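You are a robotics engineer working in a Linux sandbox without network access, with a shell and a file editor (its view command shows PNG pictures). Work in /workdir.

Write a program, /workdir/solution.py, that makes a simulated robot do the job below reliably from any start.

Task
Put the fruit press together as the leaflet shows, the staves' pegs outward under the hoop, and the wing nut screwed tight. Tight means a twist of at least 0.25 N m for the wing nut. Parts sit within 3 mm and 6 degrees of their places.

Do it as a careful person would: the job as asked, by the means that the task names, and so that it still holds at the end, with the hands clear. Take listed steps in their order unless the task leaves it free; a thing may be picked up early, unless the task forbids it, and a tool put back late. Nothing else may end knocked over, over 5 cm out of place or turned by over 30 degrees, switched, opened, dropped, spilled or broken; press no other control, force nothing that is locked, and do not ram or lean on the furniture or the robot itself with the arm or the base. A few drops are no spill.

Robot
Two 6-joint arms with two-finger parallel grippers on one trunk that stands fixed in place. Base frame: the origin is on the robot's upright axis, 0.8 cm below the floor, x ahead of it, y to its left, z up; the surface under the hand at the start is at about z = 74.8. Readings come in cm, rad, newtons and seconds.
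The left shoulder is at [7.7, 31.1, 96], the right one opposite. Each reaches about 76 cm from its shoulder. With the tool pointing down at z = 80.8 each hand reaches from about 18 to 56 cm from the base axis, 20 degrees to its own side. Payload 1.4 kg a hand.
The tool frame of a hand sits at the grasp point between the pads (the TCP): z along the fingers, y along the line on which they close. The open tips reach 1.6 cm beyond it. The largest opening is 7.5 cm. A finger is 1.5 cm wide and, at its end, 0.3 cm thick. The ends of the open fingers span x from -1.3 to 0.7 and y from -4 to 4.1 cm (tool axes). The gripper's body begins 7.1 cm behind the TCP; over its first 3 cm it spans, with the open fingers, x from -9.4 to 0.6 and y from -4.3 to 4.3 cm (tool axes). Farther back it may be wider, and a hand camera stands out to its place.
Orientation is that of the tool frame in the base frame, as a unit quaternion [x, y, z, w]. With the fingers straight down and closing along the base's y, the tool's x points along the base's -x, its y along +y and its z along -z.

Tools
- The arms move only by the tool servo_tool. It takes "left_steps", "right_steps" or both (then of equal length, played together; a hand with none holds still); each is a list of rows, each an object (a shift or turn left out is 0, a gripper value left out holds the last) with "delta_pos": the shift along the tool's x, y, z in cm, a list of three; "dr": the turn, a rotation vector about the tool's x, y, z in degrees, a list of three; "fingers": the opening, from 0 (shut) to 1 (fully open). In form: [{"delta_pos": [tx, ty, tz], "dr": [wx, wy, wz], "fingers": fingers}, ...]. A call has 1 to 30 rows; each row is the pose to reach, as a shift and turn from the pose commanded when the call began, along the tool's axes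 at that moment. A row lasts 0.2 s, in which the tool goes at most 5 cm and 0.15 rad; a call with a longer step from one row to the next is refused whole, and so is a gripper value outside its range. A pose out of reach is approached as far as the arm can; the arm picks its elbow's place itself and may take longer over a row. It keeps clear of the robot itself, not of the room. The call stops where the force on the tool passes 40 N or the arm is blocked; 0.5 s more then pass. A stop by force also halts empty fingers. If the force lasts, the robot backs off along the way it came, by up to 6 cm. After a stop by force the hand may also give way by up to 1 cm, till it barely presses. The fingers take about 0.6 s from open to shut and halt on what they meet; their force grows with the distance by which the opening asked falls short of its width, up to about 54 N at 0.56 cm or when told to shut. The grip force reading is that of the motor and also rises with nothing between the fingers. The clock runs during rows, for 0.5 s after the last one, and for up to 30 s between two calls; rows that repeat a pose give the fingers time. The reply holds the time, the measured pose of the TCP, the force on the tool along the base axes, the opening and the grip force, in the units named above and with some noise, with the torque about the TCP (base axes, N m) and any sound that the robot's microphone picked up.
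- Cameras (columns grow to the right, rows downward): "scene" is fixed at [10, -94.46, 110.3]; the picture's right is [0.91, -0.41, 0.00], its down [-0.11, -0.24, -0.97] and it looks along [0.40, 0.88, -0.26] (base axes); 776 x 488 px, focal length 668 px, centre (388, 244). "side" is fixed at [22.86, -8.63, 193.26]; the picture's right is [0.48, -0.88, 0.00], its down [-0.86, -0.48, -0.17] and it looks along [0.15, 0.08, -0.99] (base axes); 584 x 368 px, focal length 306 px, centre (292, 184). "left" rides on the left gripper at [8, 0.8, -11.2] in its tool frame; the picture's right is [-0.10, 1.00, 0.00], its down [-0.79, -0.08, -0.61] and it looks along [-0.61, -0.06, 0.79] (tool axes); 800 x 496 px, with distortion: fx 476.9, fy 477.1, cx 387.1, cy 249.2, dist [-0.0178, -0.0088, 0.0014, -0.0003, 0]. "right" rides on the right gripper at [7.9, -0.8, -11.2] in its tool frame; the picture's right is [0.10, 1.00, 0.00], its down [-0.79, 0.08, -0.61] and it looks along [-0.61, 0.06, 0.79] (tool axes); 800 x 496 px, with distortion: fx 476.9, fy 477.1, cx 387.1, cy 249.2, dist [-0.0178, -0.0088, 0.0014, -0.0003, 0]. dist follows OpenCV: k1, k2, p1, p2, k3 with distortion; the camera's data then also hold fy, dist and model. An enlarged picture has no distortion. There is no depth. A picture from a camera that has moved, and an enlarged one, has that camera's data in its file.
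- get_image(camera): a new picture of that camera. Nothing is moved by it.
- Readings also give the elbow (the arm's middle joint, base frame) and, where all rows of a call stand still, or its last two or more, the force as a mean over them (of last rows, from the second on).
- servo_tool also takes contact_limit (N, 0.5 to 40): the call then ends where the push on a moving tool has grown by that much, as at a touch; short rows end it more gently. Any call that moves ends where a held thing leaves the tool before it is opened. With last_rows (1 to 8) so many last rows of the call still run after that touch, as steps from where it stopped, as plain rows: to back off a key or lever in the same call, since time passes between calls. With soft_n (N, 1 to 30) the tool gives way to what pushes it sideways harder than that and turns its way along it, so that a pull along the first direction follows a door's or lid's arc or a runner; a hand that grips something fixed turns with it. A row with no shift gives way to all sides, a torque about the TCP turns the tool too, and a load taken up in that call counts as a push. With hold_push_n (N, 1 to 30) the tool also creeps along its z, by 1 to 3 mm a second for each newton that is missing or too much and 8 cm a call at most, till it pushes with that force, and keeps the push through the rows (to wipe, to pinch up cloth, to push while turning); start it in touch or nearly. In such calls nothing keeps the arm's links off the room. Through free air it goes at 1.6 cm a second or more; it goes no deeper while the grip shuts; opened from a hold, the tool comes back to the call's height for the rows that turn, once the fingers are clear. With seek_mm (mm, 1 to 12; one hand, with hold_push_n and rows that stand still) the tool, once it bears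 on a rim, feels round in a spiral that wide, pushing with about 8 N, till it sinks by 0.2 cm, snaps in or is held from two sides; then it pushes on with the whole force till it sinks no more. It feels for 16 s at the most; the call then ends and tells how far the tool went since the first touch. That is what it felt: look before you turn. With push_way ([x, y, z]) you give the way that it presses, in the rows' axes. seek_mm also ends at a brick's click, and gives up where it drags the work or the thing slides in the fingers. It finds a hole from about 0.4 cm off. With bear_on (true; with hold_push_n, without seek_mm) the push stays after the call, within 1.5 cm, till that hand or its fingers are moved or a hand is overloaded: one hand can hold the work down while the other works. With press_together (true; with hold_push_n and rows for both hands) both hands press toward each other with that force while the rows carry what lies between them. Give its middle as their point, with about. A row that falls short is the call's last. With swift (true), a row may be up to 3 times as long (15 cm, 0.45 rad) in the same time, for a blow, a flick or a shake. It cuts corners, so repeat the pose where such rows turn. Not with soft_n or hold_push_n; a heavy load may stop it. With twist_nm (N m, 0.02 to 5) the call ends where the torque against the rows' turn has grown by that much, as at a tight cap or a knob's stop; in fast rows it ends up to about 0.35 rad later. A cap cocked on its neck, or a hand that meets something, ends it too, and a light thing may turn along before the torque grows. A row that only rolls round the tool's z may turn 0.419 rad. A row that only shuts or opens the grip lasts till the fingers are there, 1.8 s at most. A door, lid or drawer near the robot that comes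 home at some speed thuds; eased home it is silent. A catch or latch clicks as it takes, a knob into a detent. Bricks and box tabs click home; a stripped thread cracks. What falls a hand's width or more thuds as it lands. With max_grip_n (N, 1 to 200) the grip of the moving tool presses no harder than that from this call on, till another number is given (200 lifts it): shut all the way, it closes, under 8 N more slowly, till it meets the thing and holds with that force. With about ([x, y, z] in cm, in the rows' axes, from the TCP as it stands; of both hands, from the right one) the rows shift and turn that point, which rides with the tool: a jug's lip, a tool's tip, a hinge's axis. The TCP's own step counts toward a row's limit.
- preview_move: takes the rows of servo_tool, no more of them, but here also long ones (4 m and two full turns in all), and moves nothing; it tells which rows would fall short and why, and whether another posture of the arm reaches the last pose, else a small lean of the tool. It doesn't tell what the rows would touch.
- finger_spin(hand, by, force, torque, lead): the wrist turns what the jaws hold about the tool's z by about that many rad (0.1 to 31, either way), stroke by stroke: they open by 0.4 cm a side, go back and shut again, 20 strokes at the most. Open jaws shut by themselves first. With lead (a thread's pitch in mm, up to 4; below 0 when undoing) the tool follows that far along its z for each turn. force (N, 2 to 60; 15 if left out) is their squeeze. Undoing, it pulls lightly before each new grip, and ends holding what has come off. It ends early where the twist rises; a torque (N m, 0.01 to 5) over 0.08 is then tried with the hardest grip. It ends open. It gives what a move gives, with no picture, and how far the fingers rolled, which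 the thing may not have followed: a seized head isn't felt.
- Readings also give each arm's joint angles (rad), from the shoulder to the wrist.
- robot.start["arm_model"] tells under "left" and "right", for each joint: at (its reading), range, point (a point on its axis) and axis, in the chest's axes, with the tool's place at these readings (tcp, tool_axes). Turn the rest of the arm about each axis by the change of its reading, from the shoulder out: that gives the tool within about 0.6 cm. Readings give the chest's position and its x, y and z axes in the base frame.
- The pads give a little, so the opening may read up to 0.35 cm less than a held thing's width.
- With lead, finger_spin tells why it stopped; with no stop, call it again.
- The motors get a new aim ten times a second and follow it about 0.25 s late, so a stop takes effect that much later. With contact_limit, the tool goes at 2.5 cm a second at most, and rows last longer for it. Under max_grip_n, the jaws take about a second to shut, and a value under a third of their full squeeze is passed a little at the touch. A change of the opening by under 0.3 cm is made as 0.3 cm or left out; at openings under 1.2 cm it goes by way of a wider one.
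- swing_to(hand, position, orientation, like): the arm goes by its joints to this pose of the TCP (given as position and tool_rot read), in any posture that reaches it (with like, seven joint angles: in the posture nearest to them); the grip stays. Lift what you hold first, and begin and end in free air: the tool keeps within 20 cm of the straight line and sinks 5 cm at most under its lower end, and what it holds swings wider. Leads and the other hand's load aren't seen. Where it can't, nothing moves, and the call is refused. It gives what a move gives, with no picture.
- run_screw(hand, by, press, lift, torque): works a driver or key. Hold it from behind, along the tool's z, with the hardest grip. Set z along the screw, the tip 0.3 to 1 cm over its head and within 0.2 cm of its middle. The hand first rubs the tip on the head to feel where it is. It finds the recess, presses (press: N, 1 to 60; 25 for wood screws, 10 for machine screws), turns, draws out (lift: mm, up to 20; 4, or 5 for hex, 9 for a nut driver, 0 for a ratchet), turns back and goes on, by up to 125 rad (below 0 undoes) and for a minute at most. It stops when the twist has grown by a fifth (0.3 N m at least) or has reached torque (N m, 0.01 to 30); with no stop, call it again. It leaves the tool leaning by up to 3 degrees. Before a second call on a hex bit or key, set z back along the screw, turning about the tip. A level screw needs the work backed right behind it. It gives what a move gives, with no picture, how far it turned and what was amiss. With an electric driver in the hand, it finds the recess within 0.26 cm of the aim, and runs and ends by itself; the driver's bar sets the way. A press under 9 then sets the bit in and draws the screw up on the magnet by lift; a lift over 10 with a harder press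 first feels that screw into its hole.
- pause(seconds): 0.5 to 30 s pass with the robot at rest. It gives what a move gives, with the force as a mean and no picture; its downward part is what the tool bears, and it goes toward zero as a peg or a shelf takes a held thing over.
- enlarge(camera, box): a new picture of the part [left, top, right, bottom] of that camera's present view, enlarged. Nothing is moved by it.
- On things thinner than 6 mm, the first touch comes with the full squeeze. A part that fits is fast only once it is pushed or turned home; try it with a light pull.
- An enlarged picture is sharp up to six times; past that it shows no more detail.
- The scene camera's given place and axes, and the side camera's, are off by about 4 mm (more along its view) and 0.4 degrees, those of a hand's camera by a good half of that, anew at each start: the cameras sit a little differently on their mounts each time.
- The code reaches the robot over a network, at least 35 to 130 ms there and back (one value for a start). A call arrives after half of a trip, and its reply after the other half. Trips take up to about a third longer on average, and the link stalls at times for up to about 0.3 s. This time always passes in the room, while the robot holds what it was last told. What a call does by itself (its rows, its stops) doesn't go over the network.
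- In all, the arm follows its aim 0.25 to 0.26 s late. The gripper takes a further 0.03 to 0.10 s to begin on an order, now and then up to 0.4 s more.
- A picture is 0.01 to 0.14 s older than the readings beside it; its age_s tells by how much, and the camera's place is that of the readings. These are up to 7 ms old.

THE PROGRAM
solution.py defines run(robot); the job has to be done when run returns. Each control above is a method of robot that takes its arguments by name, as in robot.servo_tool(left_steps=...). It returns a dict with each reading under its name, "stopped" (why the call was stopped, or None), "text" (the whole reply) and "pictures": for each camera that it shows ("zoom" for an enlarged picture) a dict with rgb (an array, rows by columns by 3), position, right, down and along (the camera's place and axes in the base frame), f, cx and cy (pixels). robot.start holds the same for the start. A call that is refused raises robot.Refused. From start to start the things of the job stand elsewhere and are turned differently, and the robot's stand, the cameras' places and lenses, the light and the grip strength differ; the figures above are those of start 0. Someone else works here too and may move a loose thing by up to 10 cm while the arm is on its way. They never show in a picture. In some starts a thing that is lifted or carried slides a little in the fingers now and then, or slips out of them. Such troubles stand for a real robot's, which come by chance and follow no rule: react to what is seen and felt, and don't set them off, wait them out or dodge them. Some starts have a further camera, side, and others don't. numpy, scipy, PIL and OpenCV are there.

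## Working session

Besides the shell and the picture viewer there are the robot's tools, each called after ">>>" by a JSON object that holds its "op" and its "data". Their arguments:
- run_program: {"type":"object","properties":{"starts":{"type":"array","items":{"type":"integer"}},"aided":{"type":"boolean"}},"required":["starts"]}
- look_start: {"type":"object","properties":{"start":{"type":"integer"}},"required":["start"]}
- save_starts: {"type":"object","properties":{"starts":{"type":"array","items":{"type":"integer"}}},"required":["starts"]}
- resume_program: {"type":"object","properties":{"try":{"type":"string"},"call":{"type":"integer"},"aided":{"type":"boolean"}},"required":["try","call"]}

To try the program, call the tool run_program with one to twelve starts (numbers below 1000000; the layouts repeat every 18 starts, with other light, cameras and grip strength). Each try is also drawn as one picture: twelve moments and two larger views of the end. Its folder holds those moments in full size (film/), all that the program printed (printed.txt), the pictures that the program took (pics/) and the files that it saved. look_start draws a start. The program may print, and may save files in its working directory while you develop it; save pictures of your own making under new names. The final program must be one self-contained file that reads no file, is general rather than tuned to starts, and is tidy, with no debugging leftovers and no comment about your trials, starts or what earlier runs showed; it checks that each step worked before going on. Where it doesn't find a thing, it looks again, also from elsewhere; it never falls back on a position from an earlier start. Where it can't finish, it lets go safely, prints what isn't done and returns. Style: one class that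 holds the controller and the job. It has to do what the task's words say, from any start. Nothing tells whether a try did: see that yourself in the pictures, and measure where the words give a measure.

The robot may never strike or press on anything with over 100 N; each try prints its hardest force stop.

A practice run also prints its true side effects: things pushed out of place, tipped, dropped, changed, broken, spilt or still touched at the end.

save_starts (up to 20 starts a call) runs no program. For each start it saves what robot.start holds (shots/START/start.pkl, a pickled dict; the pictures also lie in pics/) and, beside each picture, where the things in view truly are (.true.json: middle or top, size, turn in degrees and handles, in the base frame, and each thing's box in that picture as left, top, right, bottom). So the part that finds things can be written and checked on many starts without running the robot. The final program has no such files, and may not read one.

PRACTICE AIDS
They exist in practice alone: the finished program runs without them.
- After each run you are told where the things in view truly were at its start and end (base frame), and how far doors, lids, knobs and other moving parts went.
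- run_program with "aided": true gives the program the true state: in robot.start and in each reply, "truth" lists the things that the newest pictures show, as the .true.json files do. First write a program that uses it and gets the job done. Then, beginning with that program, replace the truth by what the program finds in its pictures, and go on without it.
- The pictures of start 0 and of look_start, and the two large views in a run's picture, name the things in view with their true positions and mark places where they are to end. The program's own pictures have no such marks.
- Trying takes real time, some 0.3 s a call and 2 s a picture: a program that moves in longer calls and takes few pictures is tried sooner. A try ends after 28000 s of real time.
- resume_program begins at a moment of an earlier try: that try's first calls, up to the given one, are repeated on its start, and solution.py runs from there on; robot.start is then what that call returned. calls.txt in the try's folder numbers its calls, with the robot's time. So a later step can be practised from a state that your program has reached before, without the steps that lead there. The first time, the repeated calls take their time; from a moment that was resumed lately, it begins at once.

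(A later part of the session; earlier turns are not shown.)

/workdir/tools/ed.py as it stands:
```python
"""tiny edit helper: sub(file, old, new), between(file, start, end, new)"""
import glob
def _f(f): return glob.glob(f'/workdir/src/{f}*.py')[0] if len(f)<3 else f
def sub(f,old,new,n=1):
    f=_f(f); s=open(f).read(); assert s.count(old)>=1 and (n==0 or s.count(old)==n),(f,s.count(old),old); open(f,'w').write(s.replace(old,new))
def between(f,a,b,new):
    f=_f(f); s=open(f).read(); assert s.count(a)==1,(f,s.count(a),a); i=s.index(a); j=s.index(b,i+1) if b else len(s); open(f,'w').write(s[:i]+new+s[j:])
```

```bash
cd /workdir && cat src/i_plan.py src/j_hands.py
```

```text
    # ------------------------------------------------------------ planning a carry

    def reach_costs(self, arm, sites, grips):
        """For each site (a part's last poses on its way there) and grip, how awkward that is."""
        low = np.einsum("sj,gjc->sgc", sites[:, -1, 2], grips.tools @ HAND_CORNERS.T).min(2)
        slant = 1 + sites[:, -1, 2] @ grips.tools[:, :, 2].T
        liked = 0.36 if grips is PAN.grips else 0
        costs = np.where((low > 0) & (slant < 1.05), grips.costs + 4 * np.abs(slant - liked), np.inf)
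        for frames in (inverse(arm.base.pose) @ sites).swapaxes(0, 1):
            site, grip = np.nonzero(np.isfinite(costs))
            joints = backward(arm.chain, frames[site] @ grips.tools[grip]) - arm.offsets.local
            room = slack(arm.chain, joints)
            strain = 7 * np.maximum(0.18 - room, 0) + 0.05 * joints[:, 5] ** 2 + 0.17 * joints[:, 0] ** 2
            costs[site, grip] += np.where(room > 0.05, strain, np.inf)
        return costs

    def openings(self, arm, thing, site, tools, gap, obstacles):
        """For grips of a part at a site, the best opening of the jaws and the room that it leaves."""
        part = SimpleNamespace(kind=thing.kind, pose=site[-1])
        empty = np.array([raised(site[-1], height) for height in (0, 1.5, HOVER)])
        empty, laden = (self.postures(arm, frames[:, None] @ tools).reshape(-1, 6)
                        for frames in (empty, site))
        carrying = self.clearance(arm, laden, gap, obstacles).reshape(-1, len(tools)).min(0)
        gaps = np.minimum(gap + np.array([0.7, 1.3, 2.4]), FULL_GAP)
        rooms = np.array([self.clearance(arm, empty, opening, obstacles + [part])
                          .reshape(-1, len(tools)).min(0) for opening in gaps])
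        best = (rooms + 0.03 * gaps[:, None]).argmax(0)
        return gaps[best], np.minimum(rooms.max(0), carrying)

    def crowding(self, arm, thing, site, reachable, obstacles):
        """For the grips that are in reach at a site, the cost of what stands in their way."""
        grips, costs = thing.kind.grips, np.zeros(len(reachable))
        for gap in set(grips.gaps[reachable]):
            chosen = reachable & (grips.gaps == gap)
            room = self.openings(arm, thing, site, grips.tools[chosen], gap, obstacles)[1]
            costs[chosen] = np.where(room > 0.1, 4 * np.maximum(0.9 - room, 0) ** 2, np.inf)
        return costs

    def free_sites(self, thing, keep_off=()):
        """Sites on the table where a part can be put down for a while, the roomiest first."""
        kind, sites = thing.kind, []
        spots = (CORNER + 3 * CELL * np.argwhere(self.table[::3, ::3, None] > 3)) * (1, 1, 0)
        room = self.table[cell_of(spots)[:2]]
        for other in [*self.scenery(thing, *self.arms), *keep_off]:
            for height in (0.5, 3):
                points = apply(inverse(other.pose), spots + height * UP)
                room = np.minimum(room, distance_to(other.kind.blocks, points))
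        far = np.min([length(spots - self.foot(arm)) for arm in self.arms], 0)
        handy = 20 - 0.15 * np.abs(far - 33) - 0.3 * np.maximum(np.abs(spots[:, 1] - self.middle[1]) - 38, 0)
        for rest in kind.rests[:1] if upright(thing) else kind.rests:
            spare = room - length(apply(rest, kind.outline)[:, :2]).max()
            worth = np.where((spare > 1.5) & (far < 50), np.minimum(spare, 6) + handy, 0)
            for _ in range(16 if upright(thing) else 4):
                if worth.any():
                    spot = spots[worth.argmax()]
                    worth[length(spots - spot) < 6] = 0
                    sites += [over(pose(spot) @ turn(angle) @ rest) for angle in circle(12)]
        return sites

    def plan(self, thing, goals, stops):
        """The first carry of the cheapest way to one of the goals, perhaps by some stops."""
        grips = thing.kind.grips
        starts = [over(thing.pose @ twin) for twin in thing.kind.twins]
        obstacles, sites = self.scenery(thing, *self.arms), np.array(starts + goals + stops)
        costs = np.stack([self.reach_costs(arm, sites, grips) for arm in self.arms], 1)
        for hand, arm in enumerate(self.arms):
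            far = length(np.array(goals)[:, -1, :3, 3] - self.foot(arm))
            if np.ptp(far) < 13:
                costs[len(starts):len(starts + goals), hand] += 0.5 * (far.max() - far)[:, None]
        costs += 2 * thing.fumbled * self.chance.random(costs.shape[1:])
        checked = set()
        while len(checked) < 80:
            total, steps = cheapest_chain(costs.reshape(len(sites), -1), len(starts), len(goals))
            steps = [(site, *divmod(choice, len(grips.gaps))) for site, choice in steps]
            unchecked = {step[:2] for step in steps} - checked
            if not unchecked:
                break
            for site, hand in unchecked:
                extra = self.crowding(self.arms[hand], thing, sites[site],
                                      np.isfinite(costs[site, hand]), obstacles)
                extra[np.isfinite(extra)] *= site < len(starts + goals)
                costs[site, hand] += extra
            checked |= unchecked
        if unchecked or not steps:
            return SimpleNamespace(cost=np.inf)
        (start, hand, grip), (end, _, _) = steps[:2]
        text = [(self.arms[h].name[0], sites[s][-1][:2, 3].round(0).tolist(), round(np.arccos(-(sites[s][-1] @ grips.tools[g])[2, 2].clip(-1, 1)) / DEG), float(grips.gaps[g])) for s, h, g in steps]  # DEV
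        return SimpleNamespace(arm=self.arms[hand], thing=thing, twin=thing.kind.twins[start],
                               text=text,  # DEV
                               grip=grips.tools[grip], gap=grips.gaps[grip], site=sites[end],
                               goal=end - len(starts) if len(steps) == 2 else None, cost=total)

    def best_carry(self, things, goals):
        """The carry that best gets one of some parts toward one of the goals."""
        carries = [self.plan(thing, goals, []) for thing in things]
        for thing in things:
            if min(carry.cost for carry in carries) > 2.5 * CARRY_COST:
                carries.append(self.plan(thing, goals, self.free_sites(thing)))
        carry = min(carries, key=lambda carry: carry.cost)
        if np.isinf(carry.cost):
            return None
        self.note("plan", carry.thing.kind.name, round(carry.cost, 1), carry.text)  # DEV
        return carry
    # ------------------------------------------------------------ handling

    def opening(self, arm, thing, grip, gap):
        return self.openings(arm, thing, over(thing.pose), grip[None], gap,
                             self.scenery(thing, *self.arms))[0][0]

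    def settle(self, arm, tool, point, tolerance, tries=5):
        """Corrects the arm until a point (tool axes) is where it would be with this tool pose."""
        for _ in range(tries):
            miss = apply(arm.pose, point) - apply(tool, point)
            self.note("   settle", miss.round(2), round(apart(arm.pose, tool)[1] / DEG, 1), level=2)  # DEV
            if length(miss * (1, 1, 0.6)) < tolerance and apart(arm.pose, tool)[1] < 0.03:
                return True
            if not self.follow(arm, self.line(arm, tool), pace=0.5):
                break
        return False

    def watch(self, arm, thing, spread, helpers=False):
        """Looks at a part that may have moved by about so much. Tells whether it was seen."""
        about = PAD if thing is arm.load else None
        self.loosen(thing, spread, about)
        names = [self.other(arm).name, "scene"] * helpers
        views = [self.picture(arm.name)] + [self.close_up(name, thing.pose[:3, 3], 24) for name in names]
        views, fits = [view for view in views if view], []
        for view in views:
            self.observe(view, thing)
            fits += [thing.fit] * bool(thing.fit)
        self.note("  watch", thing.kind.name, np.round([(f.support, f.weight) for f in fits], 2).tolist(), level=2)  # DEV
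        support = sum(fit.support * fit.weight for fit in fits) / sum([1e-3] + [fit.weight for fit in fits])
        seen = support > 0.62 or self.refit(thing, views, 4 * np.array(spread), about, support)
        if seen and thing.kind is STAVE and thing is not arm.load:
            self.check_peg(thing, views)
        return seen

    def refit(self, thing, views, spread, about, support):
        """Tries whether a thing that fits badly stands somewhat otherwise than thought."""
        shifts = np.diag(spread) if about is None else lever(thing.local[:3, 3] - about) * spread
        shifts = thing.slopes[:, thing.slot] @ shifts
        self.prepare(views, thing)
        best = try_around(thing.kind, thing.pose, views, shifts)
        self.note("  refit", thing.kind.name, round(support, 2), round(best.support, 2), (difference(best.pose, thing.pose) * [1, 1, 1, 57, 57, 57]).round(1), level=0)  # DEV
        if best.support > max(FOUND, support + 0.05):
            self.attach(thing, thing.parent, best.pose, 0.25 * spread)
            for view in views:
                self.observe(view, thing)
        return max(support, best.support) > FOUND

    def take(self, carry):
        """Takes hold of a part. Tells whether the hand has it."""
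        arm, thing = carry.arm, carry.thing
        thing.local, thing.fumbled = thing.local @ carry.twin, thing.fumbled + 1
        self.refresh()
        self.park(self.other(arm))
        if not self.travel(arm, self.postures(arm, raised(thing.pose, HOVER) @ carry.grip), gap=FULL_GAP):
            return False
        expected = thing.pose
        if not self.watch(arm, thing, SHIFT):
            thing.lost = True
            return False
        if np.dot(apart(thing.pose, expected), (1, 1.5)) > 1.7:
            return False
        tool = thing.pose @ carry.grip
        self.follow(arm, self.line(arm, raised(tool, 3.2), tool), pace=0.3,
                    gap=self.opening(arm, thing, carry.grip, carry.gap))
        self.settle(arm, tool, PAD, 0.15, 3)
        self.set_gap(arm, 0)
        self.note("  gripped", arm.gap, carry.gap, self.reply[arm.name + "_grasp_force"], level=2)  # DEV
        if abs(arm.gap + 0.1 - carry.gap) > 0.4:
            self.set_gap(arm, carry.gap + 1.5)
            self.follow(arm, self.line(arm, raised(tool, HOVER)), pace=0.4)
            self.note("MISSED", thing.kind.name, level=0)  # DEV
            thing.lost = not self.watch(arm, thing, SHIFT + DROP)
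            return False
        slip = difference(inverse(tool) @ arm.pose, np.eye(4)) * (1, 0, 1, 0, 1, 0)
        self.attach(thing, arm, arm.pose @ inverse(carry.grip @ nudged(np.eye(4), slip)), np.zeros(6))
        self.loosen(thing, [0.15, 0.08, 0.15, 0.015, 0.03, 0.02], PAD)
        arm.load, thing.fumbled = thing, 0
        return True

    def holding(self, arm, carry):
        """Tells whether the part is still in the jaws; if not, it has to be looked for."""
        if arm.load and arm.gap < carry.gap - 0.55:
            self.note("SLIPPED", arm.load.kind.name, arm.load.pose[:3, 3].round(1), level=0)  # DEV
            self.attach(arm.load, None, arm.load.pose, np.ones(6))
            arm.load.lost, arm.load = True, None
        return arm.load is not None

    def bring(self, arm, frames, **options):
        """Moves the held part through poses."""
        return self.follow(arm, self.line(arm, *(frames @ inverse(arm.load.local))), **options)

    def release(self, carry, parent):
        """Lets go, draws back and looks how the part stands."""
        arm, thing = carry.arm, carry.thing
        self.relax(arm)
        opening = self.opening(arm, thing, inverse(thing.local), carry.gap)
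        self.attach(thing, parent, thing.pose, DROP / 2)
        arm.load = None
        self.set_gap(arm, opening)
        self.follow(arm, self.line(arm, raised(arm.pose, HOVER)), pace=0.35)
        for part in self.things:
            if part.parent is parent is self.pan:
                self.loosen(part, DROP / 5)
                part.leeway = min(part.leeway + 0.07, 1.05)
        thing.lost = not self.watch(arm, thing, DROP, parent is not None)

    def fetch(self, carry):
        """Picks a part up and brings it over its site. Tells whether it is there, in the hand."""
        arm, thing = carry.arm, carry.thing
        if not self.take(carry):
            return False
        before = thing.local  # DEV
        self.follow(arm, self.line(arm, raised(arm.pose, self.lift_for(thing))), pace=0.4, rest=0)
        arrived = False
        for _ in range(4):
            if not self.holding(arm, carry):
                return False
            self.watch(arm, thing, SLIDE)
            self.note("  in hand", (difference(thing.local, before) * [1, 1, 1, 57, 57, 57]).round(2))  # DEV
            if arrived:
                break
            arrived = self.travel(arm, self.postures(arm, carry.site[0] @ inverse(thing.local)))
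        if self.pan.unseen:
            self.watch(arm, thing, SLIDE / 2, helpers=True)
        if self.pan.unseen > 1:
            self.find_lost()
        elif arrived:
            return True
        self.put_aside(arm)
        return False

    def lift_for(self, thing):
        """How far a part has to rise before it is free to travel."""
        x, y, z = (inverse(self.pan.pose) @ thing.pose)[:3, 3]
        return max(HOVER, SPINDLE_TOP + 3.5 - z) if np.hypot(x, y) < 1 else HOVER

    def in_the_way(self, thing, moves):
        """The things that a thing would come close to if it slid through these moves."""
        frames = inverse(moves @ thing.pose)[:, None]
        return [other for other in self.known() if other is not thing and other.parent is None
                and distance_to(thing.kind.blocks, moved(frames @ other.pose, other.kind.outline)).min()
                < (1.5 if other.kind.mass else 0.5)]

    def finger_path(self, arm, thing, push, away):
        """The postures that lead the shut fingers' tip along a push, or None."""
        tips = [push.tips[0] + 5 * UP - 2 * away, *push.tips, push.tips[-1] + 5 * UP - 2 * away]
        hands = [turn(heading(away) + swerve) @ turn(np.pi - slant, Y) @ turn(roll) @ pose(-1.5 * UP)
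                 for swerve in (-0.3, 0, 0.3) for slant in np.arange(0, 1.3, 0.1) for roll in circle(12)]
        paths = self.postures(arm, np.array([[pose(tip) @ hand for tip in tips] for hand in hands]))
        options, others = [], self.scenery(thing, *self.arms)
        for path in paths[slack(arm.chain, paths).min(1) > 0.04]:
            before, after = (self.clearance(arm, path, 0, [altered(thing, pose=frame)])
                             for frame in (thing.pose, push.moves[-1] @ thing.pose))
            if min(before[:2].min(), self.clearance(arm, path, 0, others).min()) > 0.4:
                height = (self.tools(arm, path[2]) @ HAND_CORNERS[2:].T)[2].min()
                options.append((before[2] + after[-3] + 0.05 * height, path))
        return max(options, key=lambda option: option[0])[1] if options else None

    def nudge(self, thing):
        """Pushes a part that no hand can grip, so that it comes to lie better."""
        arm, expected = self.nearer_arm(thing.pose), thing.pose
        away = unit((expected[:3, 3] - self.foot(arm)) * (1, 1, 0))
        pushes = [*pulls(thing, -away)] + [*swivels(thing)] * among(thing.kind, (BLOCK, DRILLED, HOOP, NUT))

        def awkwardness(push):
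            frame = pose(2 * away) @ push.moves[-1] @ expected
            sites = np.array([over(frame @ twin) for twin in thing.kind.twins])
            return min(self.reach_costs(arm, sites, thing.kind.grips).min(), 9) + 0.15 * frame[:3, 3] @ away

        for push in sorted(pushes, key=awkwardness):
            path = None if self.in_the_way(thing, push.moves) else self.finger_path(arm, thing, push, away)
            if path is not None:
                break
        else:
            raise Stuck(f"no hand can get the {thing.kind.name} to its place")
        self.note("nudge", thing.kind.name, difference(push.moves[-1] @ expected, expected).round(1), path[2].round(2), level=0)  # DEV
        self.park(self.other(arm))
        if self.travel(arm, path[0], gap=FULL_GAP):
            thing.lost = not self.watch(arm, thing, SHIFT)
            if not thing.lost and apart(thing.pose, expected)[0] < 0.8:
                self.set_gap(arm, 0.1)
                for part, force in ((path[1:3], 0), (path[2:-2], 1), (path[-2:], 0)):
                    arm.force = force * push.force
                    self.follow(arm, part, pace=0.2, free=False)
                    self.note("  nudged", (arm.pose - self.tools(arm, part[-1]))[:3, 3].round(1), self.reply[arm.name + "_contact_force"])  # DEV
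                self.attach(thing, None, push.moves[-1] @ thing.pose, SHIFT)
                self.go_to_best(arm, *self.viewpoints(arm, thing.pose[:3, 3], (33, 39)), gap=FULL_GAP)
                thing.lost = True

    def put_down(self, carry):
        arm, goal = carry.arm, carry.site[-1]
        self.bring(arm, np.array([raised(goal, 0.8)]), pace=0.35, rest=0)
        self.bring(arm, np.array([raised(goal, -0.3)]), pace=0.15, free=False)
        self.release(carry, None)

    def put_aside(self, arm):
        """Puts what a hand holds on a free spot of the table."""
        thing = arm.load
        self.note("PUT ASIDE", thing.kind.name, level=0)  # DEV
        grips = SimpleNamespace(tools=inverse(thing.local)[None], costs=np.zeros(1))
        sites = np.reshape(self.free_sites(thing), (-1, 3, 4, 4))
        costs, obstacles = self.reach_costs(arm, sites, grips)[:, 0], self.scenery(thing, *self.arms)
        for site in sites[np.argsort(costs)[:np.isfinite(costs).sum()]]:
            if self.openings(arm, thing, site, grips.tools, arm.gap, obstacles)[1] > 0 \
                    and self.travel(arm, self.postures(arm, site[0] @ grips.tools[0])):
                thing.fumbled += 1
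                self.put_down(SimpleNamespace(arm=arm, thing=thing, site=site, gap=arm.gap + 0.1))
                return
        raise Stuck(f"there is no free way for the {thing.kind.name}")

    def nearest(self, thing, seat):
        """The pose of a part in a seat, the way round in which it now is."""
        frames = self.pan.pose @ seat.local @ thing.kind.twins
        return frames[apart(frames, thing.pose)[1].argmin()]

    def offset(self, thing, seat):
        """The step from a seat to a part, in the pan's axes."""
        return difference(*(inverse(self.pan.pose) @ [thing.pose, self.nearest(thing, seat)]))

    def press_home(self, arm, seat):
        """Pushes the held part down from the mouth of its seat. Tells how far it is short."""
        for push in (0, 3, 6):
            arm.force = -push * UP
            self.bring(arm, raised(self.nearest(arm.load, seat), -0.35)[None], pace=0.2, free=False)
            self.note("  down", push, (self.offset(arm.load, seat) * [1, 1, 1, 57, 57, 57]).round(2), self.reply[arm.name + "_contact_force"])  # DEV
            short = self.offset(arm.load, seat)[2]
            if short < 0.2:
                break
        arm.force = np.zeros(3)
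        return short

    def insert(self, carry, seat):
        """Lowers the held part into its seat, anew where it lands on a rim. Tells if it is in."""
        arm, thing = carry.arm, carry.thing
        aim = np.zeros(3)

        def at(height):
            return self.pan.pose @ pose(aim + height * UP) @ seat.local

        site = self.site_of(seat, self.pan.pose)
        self.bring(arm, np.array([site[1], at(seat.depth + 0.6)]), pace=0.3)
        for attempt in range(10):
            if not self.holding(arm, carry):
                return False
            self.watch(arm, thing, SLIDE / 2, helpers=True)
            if attempt:
                self.bring(arm, np.array([at(seat.depth + 0.9)]), pace=0.3)
            tip = apply(thing.local, -UP * thing.kind.rests[0][2, 3])
            self.settle(arm, at(seat.depth + 0.4) @ inverse(thing.local), tip, 0.08, 4)
            hover = self.offset(thing, seat)  # DEV
            self.bring(arm, np.array([at(seat.depth - 0.9)]), pace=0.12, free=False)
            miss = self.offset(thing, seat)[:3]
            self.note("  try", attempt, "aim", aim[:2].round(2), "hover", hover[:3].round(2), "->", (self.offset(thing, seat) * [1, 1, 1, 57, 57, 57]).round(2), self.reply[arm.name + "_contact_force"])  # DEV
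            if miss[2] < seat.depth - 0.4 and self.press_home(arm, seat) < (1.9 if seat.kind is HOOP else 0.3):
                return True
            aim = (0.4 * (aim - miss) + 0.015 * attempt * self.chance.normal(size=3)) * (1, 1, 0)
        self.bring(arm, site[1::-1], pace=0.3)
        if self.holding(arm, carry):
            self.put_aside(arm)
        return False
```

```bash
cd /workdir && cat src/k_job.py src/z_run.py tools/devtail.py; ./res
```

```text
    # ------------------------------------------------------------ the steps

    def sits(self, thing, seat):
        """Tells whether a part is in a seat; one that has just been put there is judged strictly."""
        step = self.offset(thing, seat) / thing.leeway
        return not thing.lost and length(step[:3]) < 0.3 and length(step[3:]) < 6 * DEG

    def unseated(self, seats):
        return [part for part in self.of_kind(seats[0].kind)
                if not any(self.sits(part, seat) for seat in seats)]

    def in_pan(self, thing):
        return length((thing.pose - self.pan.pose)[:2, 3]) < 10 and thing.pose[2, 3] > FLOOR

    def site_of(self, seat, pan):
        lowest = seat.local[2, 3] - seat.kind.rests[0][2, 3]
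        height = seat.depth if any(seat.entry) else SPINDLE_TOP - lowest + 0.4
        site = over(pan @ seat.local, seat.entry, height + 1.2)
        if seat.kind is NUT:
            site[0] = site[0] @ turn(-FIRST_STROKE)
        return site

    def deliver(self, parts, goals):
        """Does the next carry of one of some parts. Gives it, if the part now hangs over a goal."""
        if self.find_lost():
            return None
        carry = self.best_carry(parts, goals)
        if not carry:
            self.free_up(parts[self.chance.integers(len(parts))], goals)
        elif self.fetch(carry):
            if carry.goal is not None:
                return carry
            self.put_down(carry)
        return None

    def clear_away(self, thing, frames):
        """Does the next carry that gets a part well away from some places."""
        zones = [SimpleNamespace(pose=frame, kind=altered(PAN, blocks=[column(15, both(20))]))
                 for frame in frames]
        carry = self.deliver([thing], self.free_sites(thing, zones) or self.free_sites(thing))
        if carry:
            self.put_down(carry)

    def free_up(self, thing, goals):
        """For a part that can't be taken as it stands: clears a neighbour away, or nudges it."""
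        for other in self.known():
            if other.kind.mass and other.parent is None and 0 < apart(other.pose, thing.pose)[0] < 25:
                other.lost = True
                helps = self.best_carry([thing], goals)
                other.lost = False
                if helps and self.best_carry([other], self.free_sites(other)):
                    self.clear_away(other, [thing.pose, self.pan.pose])
                    return
        self.nudge(thing)

    def reseat(self, part, seat):
        """Pushes a part home that is in its seat's mouth, without lifting it. Tells if it tried."""
        step = self.offset(part, seat)
        if length(step[:2]) > 0.8 or step[2] > seat.depth - 0.8 or part.kind is not HOOP:
            return False
        carry = self.plan(part, [self.site_of(seat, self.pan.pose)], [])
        if np.isfinite(carry.cost) and self.take(carry):
            self.press_home(carry.arm, seat)
            self.release(carry, self.pan)
        return True

    def install(self, seats):
        """Does the next carry that gets the parts of a kind into their seats."""
        parts, loose = self.of_kind(seats[0].kind), self.unseated(seats)
        free = [seat for seat in seats if not any(self.sits(part, seat) for part in parts)]
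        if not self.reseat(loose[0], free[0]):
            carry = self.deliver([*filter(self.in_pan, loose)] or loose,
                                 [self.site_of(seat, self.pan.pose) for seat in free])
            if carry and self.insert(carry, free[carry.goal]):
                self.release(carry, self.pan)
                self.note("  LEFT", carry.thing.kind.name, (self.offset(carry.thing, free[carry.goal]) * [1, 1, 1, 57, 57, 57]).round(2))  # DEV

    def build_up(self):
        """Does the leaflet's steps in their order. If one comes undone, the later parts go out again."""
        tries = np.zeros(len(LEAFLET_STEPS))
        while True:
            self.find_lost()
            step = next((k for k, seats in enumerate(LEAFLET_STEPS) if self.unseated(seats)), None)
            if step is None:
                return
            kinds = [seats[0].kind for seats in LEAFLET_STEPS[step:]]
            if not tries[step]: self.keep("before " + kinds[0].name)  # DEV
            tries[step] += 1
            if tries[step] > 15 + 5 * len(self.of_kind(kinds[0])):
                raise Stuck(f"a {kinds[0].name} won't go into its place")
            later = [part for kind in kinds[1:] for part in self.of_kind(kind) if self.in_pan(part)]
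            if later:
                self.note("UNDO", later[-1].kind.name, "for", kinds[0].name, level=0)  # DEV
                self.clear_away(later[-1], [self.pan.pose])
            else:
                self.install(LEAFLET_STEPS[step])

    # ------------------------------------------------------------ the pan

    def seat_costs(self, seat, pans, earlier):
        """For some poses of the pan, how awkward it is to fill a seat after the earlier ones."""
        kind, grips, site = seat.kind, seat.kind.grips, self.site_of(seat, np.eye(4))
        near = pose(self.foot(self.arms[0]) + 27 * X)
        obstacles = [altered(other, pose=near @ other.local) for other in earlier]
        obstacles.append(altered(self.pan, pose=near))
        homes, best = [self.nearer_arm(part.pose) for part in self.of_kind(kind)], 25
        for twin in kind.twins:
            steep = ((site[-1] @ twin @ grips.tools)[:, 2, 2] < -0.8) & (grips.costs < 1)
            crowd = np.where(steep, self.crowding(self.arms[0], seat, near @ site @ twin, steep, obstacles),
                             np.inf)
            for arm in self.arms:
                detour = CARRY_COST * np.mean([home is not arm for home in homes])
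                costs = self.reach_costs(arm, pans[:, None] @ site @ twin, altered(grips, costs=crowd))
                best = np.minimum(best, costs.min(1) + detour)
        return best

    def best_shift(self):
        """By how much the pan should slide so that the arms reach all its seats well."""
        steps = np.arange(-16, 17, 2)
        shifts = np.array([(x, y, 0) for x in steps[steps < 3] for y in steps], float)
        on_table = self.table[cell_of(self.pan.pose[:3, 3] + shifts)[:2]] > 11
        shifts = shifts[on_table | ~shifts.any(1)]
        pans = np.array([pose(shift + 0.5 * X) @ self.pan.pose for shift in shifts])
        costs, earlier = 6 * shifts.any(1) + 0.5 * length(shifts), []
        hands = pans[:, None] @ [raised(seat.local, HOVER) @ FLIPS[0] @ pose(-PAD) for seat in NUT_SEATS]
        turns = [(slack(arm.chain, self.postures(arm, hands)) > 0.05).sum(1) for arm in self.arms]
        costs += 10 * np.maximum(7 - np.max(turns, 0), 0)
        for seats in LEAFLET_STEPS[:-1]:
            costs += sum(self.seat_costs(seat, pans, earlier) for seat in seats)
            earlier = earlier + seats
        for k, shift in enumerate(shifts):
            if shift.any():
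                costs[k] += sum(CARRY_COST if thing.kind.mass else np.inf for thing in self.in_the_way(self.pan, sliding(shift)))
        self.note("pan", self.pan.pose[:2, 3].round(), "shift", shifts[costs.argmin()], costs.min().round(), costs[~shifts.any(1)].round(), level=0)  # DEV
        return shifts[costs.argmin()]

    def drag(self, carry, place):
        """Slides the pan, held by its spindle, to a place; the hand bears some of its weight."""
        arm, pan, pull = carry.arm, self.pan, 9
        first = arm.pose
        goal = first[:3, 3] + (place - pan.pose[:3, 3]) * (1, 1, 0)
        for _ in range(20):
            way = (goal - arm.pose[:3, 3]) * (1, 1, 0)
            if length(way) < 0.8:
                break
            aim = goal - unit(way) * max(length(way) - 2, 0)
            arm.force = pull * unit(way) + 7 * UP
            if not self.follow(arm, self.line(arm, pose(aim, first[:3, :3])), pace=0.4, free=False):
                break
            self.note("  drag", round(pull, 1), (arm.pose[:3, 3] - aim).round(1), round(apart(arm.pose, first)[1] / DEG), self.reply[arm.name + "_contact_force"], arm.gap)  # DEV
            pull = np.clip(pull + 1.5 * (aim - arm.pose[:3, 3]) @ unit(way), 0, 28)
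        arm.force = np.zeros(3)
        self.relax(arm)
        self.attach(pan, None, pose(pan.pose[:3, 3] * (1, 1, 0)) @ turn(heading(pan.pose[:, 0])),
                    [0.6, 0.6, 0.03, 0.002, 0.002, 0.1])
        arm.load = None
        self.set_gap(arm, 4)
        self.follow(arm, self.line(arm, raised(arm.pose, 1) @ pose(-5 * UP)), pace=0.4)
        views = []
        for view in self.circle_round(arm, apply(pan.pose, UP * 4), 3):
            self.find_pan(view)
            views.append(view)
        self.check_spout(views)
        self.review(views)

    def draw_pan_near(self):
        """Where the pan is too far off for the work, clears a way and draws it nearer."""
        pan, shift = self.pan, None
        for _ in range(25):
            if self.find_lost() or shift is None:
                shift = self.best_shift()
            if not shift.any():
                return
            way = np.array([pose(part * shift) @ pan.pose for part in (1 / 3, 2 / 3, 1)])
            blocking = [thing for thing in self.in_the_way(self.pan, sliding(shift)) if thing.kind.mass]
            carry = self.plan(pan, [way], [])
            if not blocking and np.isinf(carry.cost):
                blocking = sorted(self.things[3:], key=lambda thing: apart(thing.pose, way[-1])[0])
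            if blocking:
                self.clear_away(blocking[0], way)
            elif self.take(carry):
                self.note("drag", carry.text, level=0)  # DEV
                self.drag(carry, pan.pose[:3, 3] + shift + 0.5 * unit(shift))
                shift = None
        raise Stuck("the pan can't be drawn within reach")

    # ------------------------------------------------------------ the wing nut

    def on_spindle(self, nut, angles=(0,), rise=0.0):
        """The nut's poses set straight on the spindle, screwed on by angles and then raised."""
        local = inverse(self.pan.pose) @ nut.pose
        return np.array([self.pan.pose @ turn(heading(local[:, 0]) - angle)
                         @ pose(UP * (local[2, 3] - PITCH * angle / (2 * np.pi) + rise))
                         for angle in angles])

    def stroke(self, arm, angle, pace):
        """Screws the held nut on, with a light push. Tells whether it ran freely."""
        frames = self.on_spindle(arm.load, np.linspace(0, angle, 14)[1:], -0.2)
        done = self.bring(arm, frames, pace=pace, free=False, twist_nm=0.25)
        self.note("  stroke", round(angle, 2), (difference(inverse(self.pan.pose) @ arm.load.pose, np.eye(4)) * [1, 1, 1, 57, 57, 57]).round(2), "J6 %.2f" % arm.joints[5], self.reply[arm.name + "_contact_force"], self.reply[arm.name + "_moment"], arm.gap)  # DEV
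        return done and self.reply[arm.name + "_moment"][2] < 0.3

    def next_stroke(self, nut):
        """The grip from above with which the nut can be turned farthest."""
        angles, options = np.linspace(0, 3.5, 36), []
        for arm, k in itertools.product(self.arms, np.flatnonzero(NUT.grips.tools[:, 2, 2] < -0.99)):
            grip = NUT.grips.tools[k]
            free = np.min([slack(arm.chain, self.postures(arm, self.on_spindle(nut, angles, rise) @ grip))
                           for rise in (0, HOVER)], 0) > 0.04
            angle = min(angles[1] * np.cumprod(free).sum() - 0.3, np.pi)
            options.append(SimpleNamespace(
                arm=arm, thing=nut, twin=np.eye(4), grip=grip, gap=NUT.grips.gaps[k], angle=angle,
                cost=0.2 * NUT.grips.costs[k] + 0.02 * apart(arm.pose, nut.pose)[0] - angle))
        return min(options, key=lambda option: option.cost)

    def tighten(self, arm):
        """Twists the held nut on in small steps. Tells whether it has taken the full twist."""
        axis = pose(arm.load.local[:3, 3])
        for _ in range(35):
            command = backward(arm.chain, forward(arm.chain, arm.command) @ axis @ turn(0.02) @ inverse(axis))
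            if slack(arm.chain, command[None]) < 0.01 or not self.play(arm, np.tile(command, (3, 1))):
                break
            self.note("  tighten", arm.joints[5].round(3), (arm.command - arm.joints)[5].round(3), self.reply[arm.name + "_contact_force"], self.reply[arm.name + "_moment"], arm.gap)  # DEV
            if self.reply[arm.name + "_moment"][2] > NUT_TWIST:
                return True
        return False

    def screw_nut(self):
        """Sets the nut on the spindle, runs it down by half turns and tightens it."""
        nut, pan, tight = self.of_kind(NUT)[0], self.pan, False
        for _ in range(60):
            self.find_lost()
            x, y, height = (inverse(pan.pose) @ nut.pose)[:3, 3]
            self.note("nut", (difference(inverse(pan.pose) @ nut.pose, np.eye(4)) * [1, 1, 1, 57, 57, 57]).round(2), tight, level=int(not tight))  # DEV
            if tight:
                if height < NUT_HOME + 0.2:
                    return
                break
            if np.hypot(x, y) > 0.5 or height > NUT_SEATS[0].local[2, 3] + 0.4:
                carry = self.deliver([nut], [self.site_of(seat, pan.pose) for seat in NUT_SEATS])
                if not carry or not self.insert(carry, NUT_SEATS[carry.goal]):
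                    continue
                self.stroke(carry.arm, FIRST_STROKE, 0.5)
            else:
                carry = self.next_stroke(nut)
                if not self.take(carry):
                    nut.lost = False
                    continue
                if not self.stroke(carry.arm, carry.angle, 1 if height > NUT_HOME + 0.2 else 0.35):
                    tight = self.tighten(carry.arm)
            self.loosen(pan, SHIFT / 5)
            self.release(carry, pan)
        raise Stuck("the wing nut isn't screwed home")

    # ------------------------------------------------------------ the whole job

    def let_go(self):
        """Puts down what the hands hold and takes them out of the way."""
        for arm in sorted(self.arms, key=lambda arm: not arm.load):
            try:
                if arm.load:
                    self.put_aside(arm)
                self.park(arm)
            except (Stuck, self.robot.Refused) as trouble:
                print(f"The {arm.name} hand isn't clear: {trouble}")

    def work(self):
        try:
            self.survey()
            self.keep("surveyed")  # DEV
            self.draw_pan_near()
            self.build_up()
            self.keep("before nut")  # DEV
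            self.screw_nut()
            print("The press is put together and the wing nut is tight.")
        except (Stuck, self.robot.Refused) as trouble:
            self.keep("stuck")  # DEV
            undone = [seats[0].kind.name for seats in LEAFLET_STEPS if self.unseated(seats)]
            print(f"Stopped: {trouble}. Not done: {', '.join(undone + [NUT.name])}.")
        self.let_go()
        self.keep("end")  # DEV


def run(robot):
    Press(robot).work()

# ---------------- development hooks
import sys,os,pickle,time,copy
sys.path.insert(0,'/workdir/tools')
np.set_printoptions(precision=3,suppress=True,linewidth=200)
exec(open('/workdir/tools/devfun.py').read())
_log=open('log.txt','a'); _n=[0]; _tr=[]; _T0=time.time()
def _note(s,*a,level=1):
    line='[%d|%d|%d] '%(s.reply['t'],s.robot.n,_n[0])+' '.join(str(x) for x in a)
    print(line,file=_log,flush=True)
    if level==0: print(line)
def _debug(s,v):
    os.makedirs('dbg',exist_ok=True); _n[0]+=1
    cv2.imwrite('dbg/%03d.jpg'%_n[0],overlay(s,v),[cv2.IMWRITE_JPEG_QUALITY,80])
def _trace(s,arm,chunk):
    r=s.reply; h=arm.name
    with open('trace.pkl','ab') as f: pickle.dump(dict(h=h,t=r['t'],chunk=chunk,q=arm.joints,F=r.get(h+'_mean force') or r[h+'_contact_force'],M=r[h+'_moment'],w=r[h+'_width'],g=r[h+'_grasp_force'],load=arm.load.kind.name if arm.load else None),f)
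Press.note=_note; Press.debug=_debug; Press.trace=_trace; Press.keep=lambda s,*a:None
class Rec:
    """records all replies so that a run can be replayed offline, or fast-forwarded on resume"""
    def __init__(s,robot,replay=None,upto=0):
        s.r=robot; s.n=0; s.Refused=robot.Refused if robot else KeyError; s.old=open(replay,'rb') if replay else None; s.upto=upto
        s.f=open('rec.pkl','wb') if robot else None
        s.start=s.load()[2] if replay else robot.start; s.save('start',{},s.start); s.truth=s.start.get('truth')
    def load(s):
        n,k,r=pickle.load(s.old)
        if isinstance(r,dict):
            for p in r.get('pictures',{}).values(): p['rgb']=cv2.imdecode(p['rgb'],1)
        return n,k,r
    def save(s,n,k,r):
        if not s.f: return
        if isinstance(r,dict): r={**r,'pictures':{c:{**p,'rgb':cv2.imencode('.png',np.asarray(p['rgb']))[1]} for c,p in (r.get('pictures') or {}).items()}}
        pickle.dump((n,k,r),s.f); s.f.flush()
    def __getattr__(s,name):
        def f(**k):
            if time.time()-_T0>3000: raise TimeoutError('watchdog')
            if s.old and s.n<s.upto:
                n,k0,r=s.load(); assert n==name,(s.n,n,name)
            else:
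                try: r=getattr(s.r,name)(**k)
                except s.Refused as e: r=str(e)
            s.n+=1; s.save(name,k,r)
            if isinstance(r,str): raise s.Refused(r)
            return r
        return f
def run(robot):
    P=Press(Rec(robot))
    try: (experiment if 'experiment' in globals() else Press.work)(P)
    except Exception:
        import traceback; P.note(traceback.format_exc()[-500:],level=0)
    finally: P.note('END real',round(time.time()-_T0),'cpu',round(time.process_time()),level=0)
_KINDS=[PAN,PLATE,BLOCK,DRILLED,STAVE,HOOP,DISC,NUT,RACK,LEAFLET]
class _Pk(pickle.Pickler):
    def persistent_id(s,o): return next((k.name for k in _KINDS if k is o),None) if type(o) is SimpleNamespace else None
class _Up(pickle.Unpickler):
    def persistent_load(s,n): return next(k for k in _KINDS if k.name==n)
def _keep(s,name,extra=None):
    if name=='survey': return
    if name=='look': extra=[altered(v,drawing=None) for v in extra]
    os.makedirs('st',exist_ok=True)
    with open('st/%d.pkl'%s.robot.n,'wb') as f: _Pk(f).dump(({k:v for k,v in vars(s).items() if k!='robot'},extra))
    s.note('CHECKPOINT',name,s.robot.n)
Press.keep=_keep
def resume(P,path):
    d,extra=_Up(open(path,'rb')).load(); vars(P).update(d); return extra
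if 'RESUME' in open('/workdir/tmp/resume.txt').read():
    def run(robot):
        _,folder,n=open('/workdir/tmp/resume.txt').read().split()
        R=Rec(robot); R.n=int(n); now=R.start
        R.start=Rec(None,'/workdir/runs/%s/rec.pkl'%folder).start; R.f.seek(0); R.f.truncate(); R.save('start',{},R.start)
        P=Press(R); P.extra=resume(P,'/workdir/runs/%s/st/%s.pkl'%(folder,n))
        print('resumed',[np.subtract(now[h+'_position'],P.reply[h+'_position']).round(2) for h in('left','right')] if 'left_position' in now else 'pic')
        try: resumed(P)
        except Exception:
            import traceback; P.note(traceback.format_exc()[-500:],level=0)
        finally: P.note('END real',round(time.time()-_T0),'cpu',round(time.process_time()),level=0)
2376 lines
```

```bash
cd /workdir && cat > tmp/e.py <<'E'
from ed import *
sub('j',"* [1, 1, 1, 57, 57, 57]).round(1), level=0)  # DEV\n        if best.support","* [1, 1, 1, 57, 57, 57]).round(1), level=1)  # DEV\n        if best.support")
E
./py tmp/e.py; ./res
```

```text
2376 lines
```

>>> {"op": "run_program", "data": {"starts": [79,82]}}

```text
start 79: the program ran to its end; ended at 1413 s after 857 calls; force stops 0; side effects: none; picture: runs/024_start79/film.png
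truly, at the start (base frame, cm): press pan middle [43.7, -7.4, 82.5], turned 9.0 degrees; oak stave middle [26.5, 31.0, 80.0], turned -37.0 degrees; oak stave middle [39.8, 8.7, 80.0], turned 50.0 degrees; oak stave middle [28.3, -2.6, 80.0], turned 89.0 degrees; oak stave middle [51.2, 8.2, 80.0], turned 17.0 degrees; oak stave middle [25.7, 12.1, 80.0], turned -179.0 degrees; oak stave middle [62.5, -5.1, 80.0], turned 29.0 degrees; oak stave middle [44.3, 46.0, 80.0], turned 58.0 degrees; oak stave middle [61.3, 1.5, 80.0], turned 77.0 degrees; steel hoop middle [58.7, 28.0, 75.8], turned -3.0 degrees; half plate middle [41.9, -31.7, 76.8], turned 93.0 degrees; beech block middle [33.6, -38.2, 77.0], turned -88.0 degrees; half plate middle [34.4, -50.0, 76.8], turned 116.0 degrees; beech block middle [49.2, -50.6, 77.0], turned 23.0 degrees; drilled block middle [50.2, -37.2, 76.8], turned 105.0 degrees; iron disc middle [60.7, -35.6, 75.6], turned -138.0 degrees
truly, at the end (base frame, cm): press pan middle [39.7, -9.8, 82.5], turned 3.0 degrees; oak stave middle [35.0, -4.2, 83.0], turned -132.0 degrees; oak stave middle [45.8, -8.3, 83.0], turned 93.0 degrees; oak stave middle [43.9, -3.9, 83.0], turned 137.0 degrees; oak stave middle [40.0, -14.7, 83.0], turned 2.0 degrees; oak stave middle [39.4, -2.2, 83.0], turned -178.0 degrees; oak stave middle [44.3, -12.7, 83.0], turned 48.0 degrees; oak stave middle [35.5, -13.2, 83.0], turned -42.0 degrees; oak stave middle [33.3, -8.8, 83.0], turned -87.0 degrees; steel hoop middle [39.6, -8.4, 86.0], turned 3.0 degrees; half plate middle [39.7, -11.0, 79.8], turned -177.0 degrees; beech block middle [41.6, -8.2, 81.4], turned 2.0 degrees; half plate middle [39.6, -5.9, 79.8], turned 3.0 degrees; beech block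 middle [37.6, -8.6, 81.4], turned -178.0 degrees; drilled block middle [39.6, -8.5, 85.2], turned -178.0 degrees; iron disc middle [39.6, -8.5, 87.6], turned -111.0 degrees
[122|63|98] pan [43. -6.] shift [-4. -2.  0.] 42.0 [84.]
[160|67|99] drag [('r', [43.0, -6.0], 50, 1.2), ('r', [39.0, -8.0], 50, 1.2)]
[189|81|105] pan [39. -8.] shift [0. 0. 0.] 33.0 [33.]
[595|367|208] STOPPED None ["left hand out of reach, approached as far as the arm can: row 14 (row 14: the arm would meet the robot's body; short by 0.5 cm and 0.052 rad)"] [-0.32 -0.26  2.39  1.12  0.86  0.04]
[1128|692|315] STOPPED stopped in row 4 (right hand): the torque grew by the amount asked; the commanded pose is now the measured one [] [ 0.67  0.53  1.43  1.16  1.55 -1.28]
[1255|769|327] STOPPED stopped in row 10 (right hand): the torque grew by the amount asked; the commanded pose is now the measured one [] [ 0.58  0.66  1.24  1.25  1.57 -0.11]
[1267|781|330] LOOK FOR wing nut [39. -9.  4.] 3
Stopped: a wing nut can't be found. Not done: wing nut.
[1412|857|367] END real 1810 cpu 114

start 82: the program ran to its end; ended at 909 s after 586 calls; force stops 0; side effects: none; picture: runs/024_start82/film.png
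truly, at the start (base frame, cm): press pan middle [34.2, -2.6, 80.9], turned -177.0 degrees; oak stave middle [28.2, 44.9, 78.4], turned 176.0 degrees; oak stave middle [45.2, 44.3, 78.4], turned 104.0 degrees; oak stave middle [47.4, 5.9, 78.4], turned -52.0 degrees; oak stave middle [24.1, 24.8, 78.4], turned 8.0 degrees; oak stave middle [37.5, 49.9, 78.4], turned 98.0 degrees; oak stave middle [60.2, 7.3, 78.4], turned -53.0 degrees; oak stave middle [25.1, 37.5, 78.4], turned 72.0 degrees; oak stave middle [21.2, 30.1, 78.4], turned -128.0 degrees; steel hoop middle [50.9, 22.8, 74.2], turned -102.0 degrees; half plate middle [33.8, -28.8, 75.2], turned -33.0 degrees; beech block middle [54.9, -15.3, 75.4], turned -20.0 degrees; half plate middle [33.5, -42.5, 75.2], turned -40.0 degrees; beech block middle [54.5, -5.8, 75.4], turned -53.0 degrees; drilled block middle [41.0, -18.5, 75.2], turned 19.0 degrees; iron disc middle [52.6, -30.8, 74.0], turned -91.0 degrees
truly, at the end (base frame, cm): press pan middle [34.2, -2.6, 80.9], turned -177.0 degrees; oak stave middle [40.4, -3.6, 81.4], turned 93.0 degrees; oak stave middle [38.5, 0.8, 81.4], turned 138.0 degrees; oak stave middle [34.7, -10.1, 81.4], turned 4.0 degrees; oak stave middle [33.9, 2.4, 81.4], turned -177.0 degrees; oak stave middle [28.0, -4.2, 81.4], turned -87.0 degrees; oak stave middle [39.0, -8.1, 81.4], turned 48.0 degrees; oak stave middle [30.1, -8.6, 81.4], turned -42.0 degrees; oak stave middle [29.6, 0.3, 81.4], turned -132.0 degrees; steel hoop middle [34.3, -3.9, 84.6], turned 4.0 degrees; half plate middle [34.1, -1.4, 78.2], turned 3.0 degrees; beech block middle [36.2, -3.8, 79.8], turned 4.0 degrees; half plate middle [34.4, -6.3, 78.2], turned -177.0 degrees; beech block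 middle [32.3, -4.1, 79.8], turned 3.0 degrees; drilled block middle [34.2, -4.0, 83.6], turned 3.0 degrees; iron disc middle [34.2, -3.9, 86.0], turned -80.0 degrees
[119|68|112]   peg -2.16 0.0 -2.16
[119|68|112] pan [34. -4.] shift [0. 0. 0.] 25.0 [25.]
[324|194|153] LOOK FOR stave [47.  6.  2.] 2
[337|203|162]   found [47.4  5.8  5. ] [-0.  0.  1.] [0.88 1.7 ]
[645|415|235] STOPPED None ["left hand out of reach, approached as far as the arm can: row 7 (row 7: the arm would meet the robot's body; short by 0.3 cm and 0.0 rad)"] [-0.16 -0.13  2.6   0.71  1.57  0.71]
[769|498|260] STOPPED None ['left hand out of reach, approached as far as the arm can: row 6 (row 6: the arm would meet the other arm; short by 0.4 cm and 0.0 rad)'] [1.1  0.99 0.95 0.49 1.59 0.01]
[900|585|288] UNDO disc for hoop
Stopped: no hand can get the disc to its place. Not done: hoop, wing nut.
[909|586|288] END real 944 cpu 95
```

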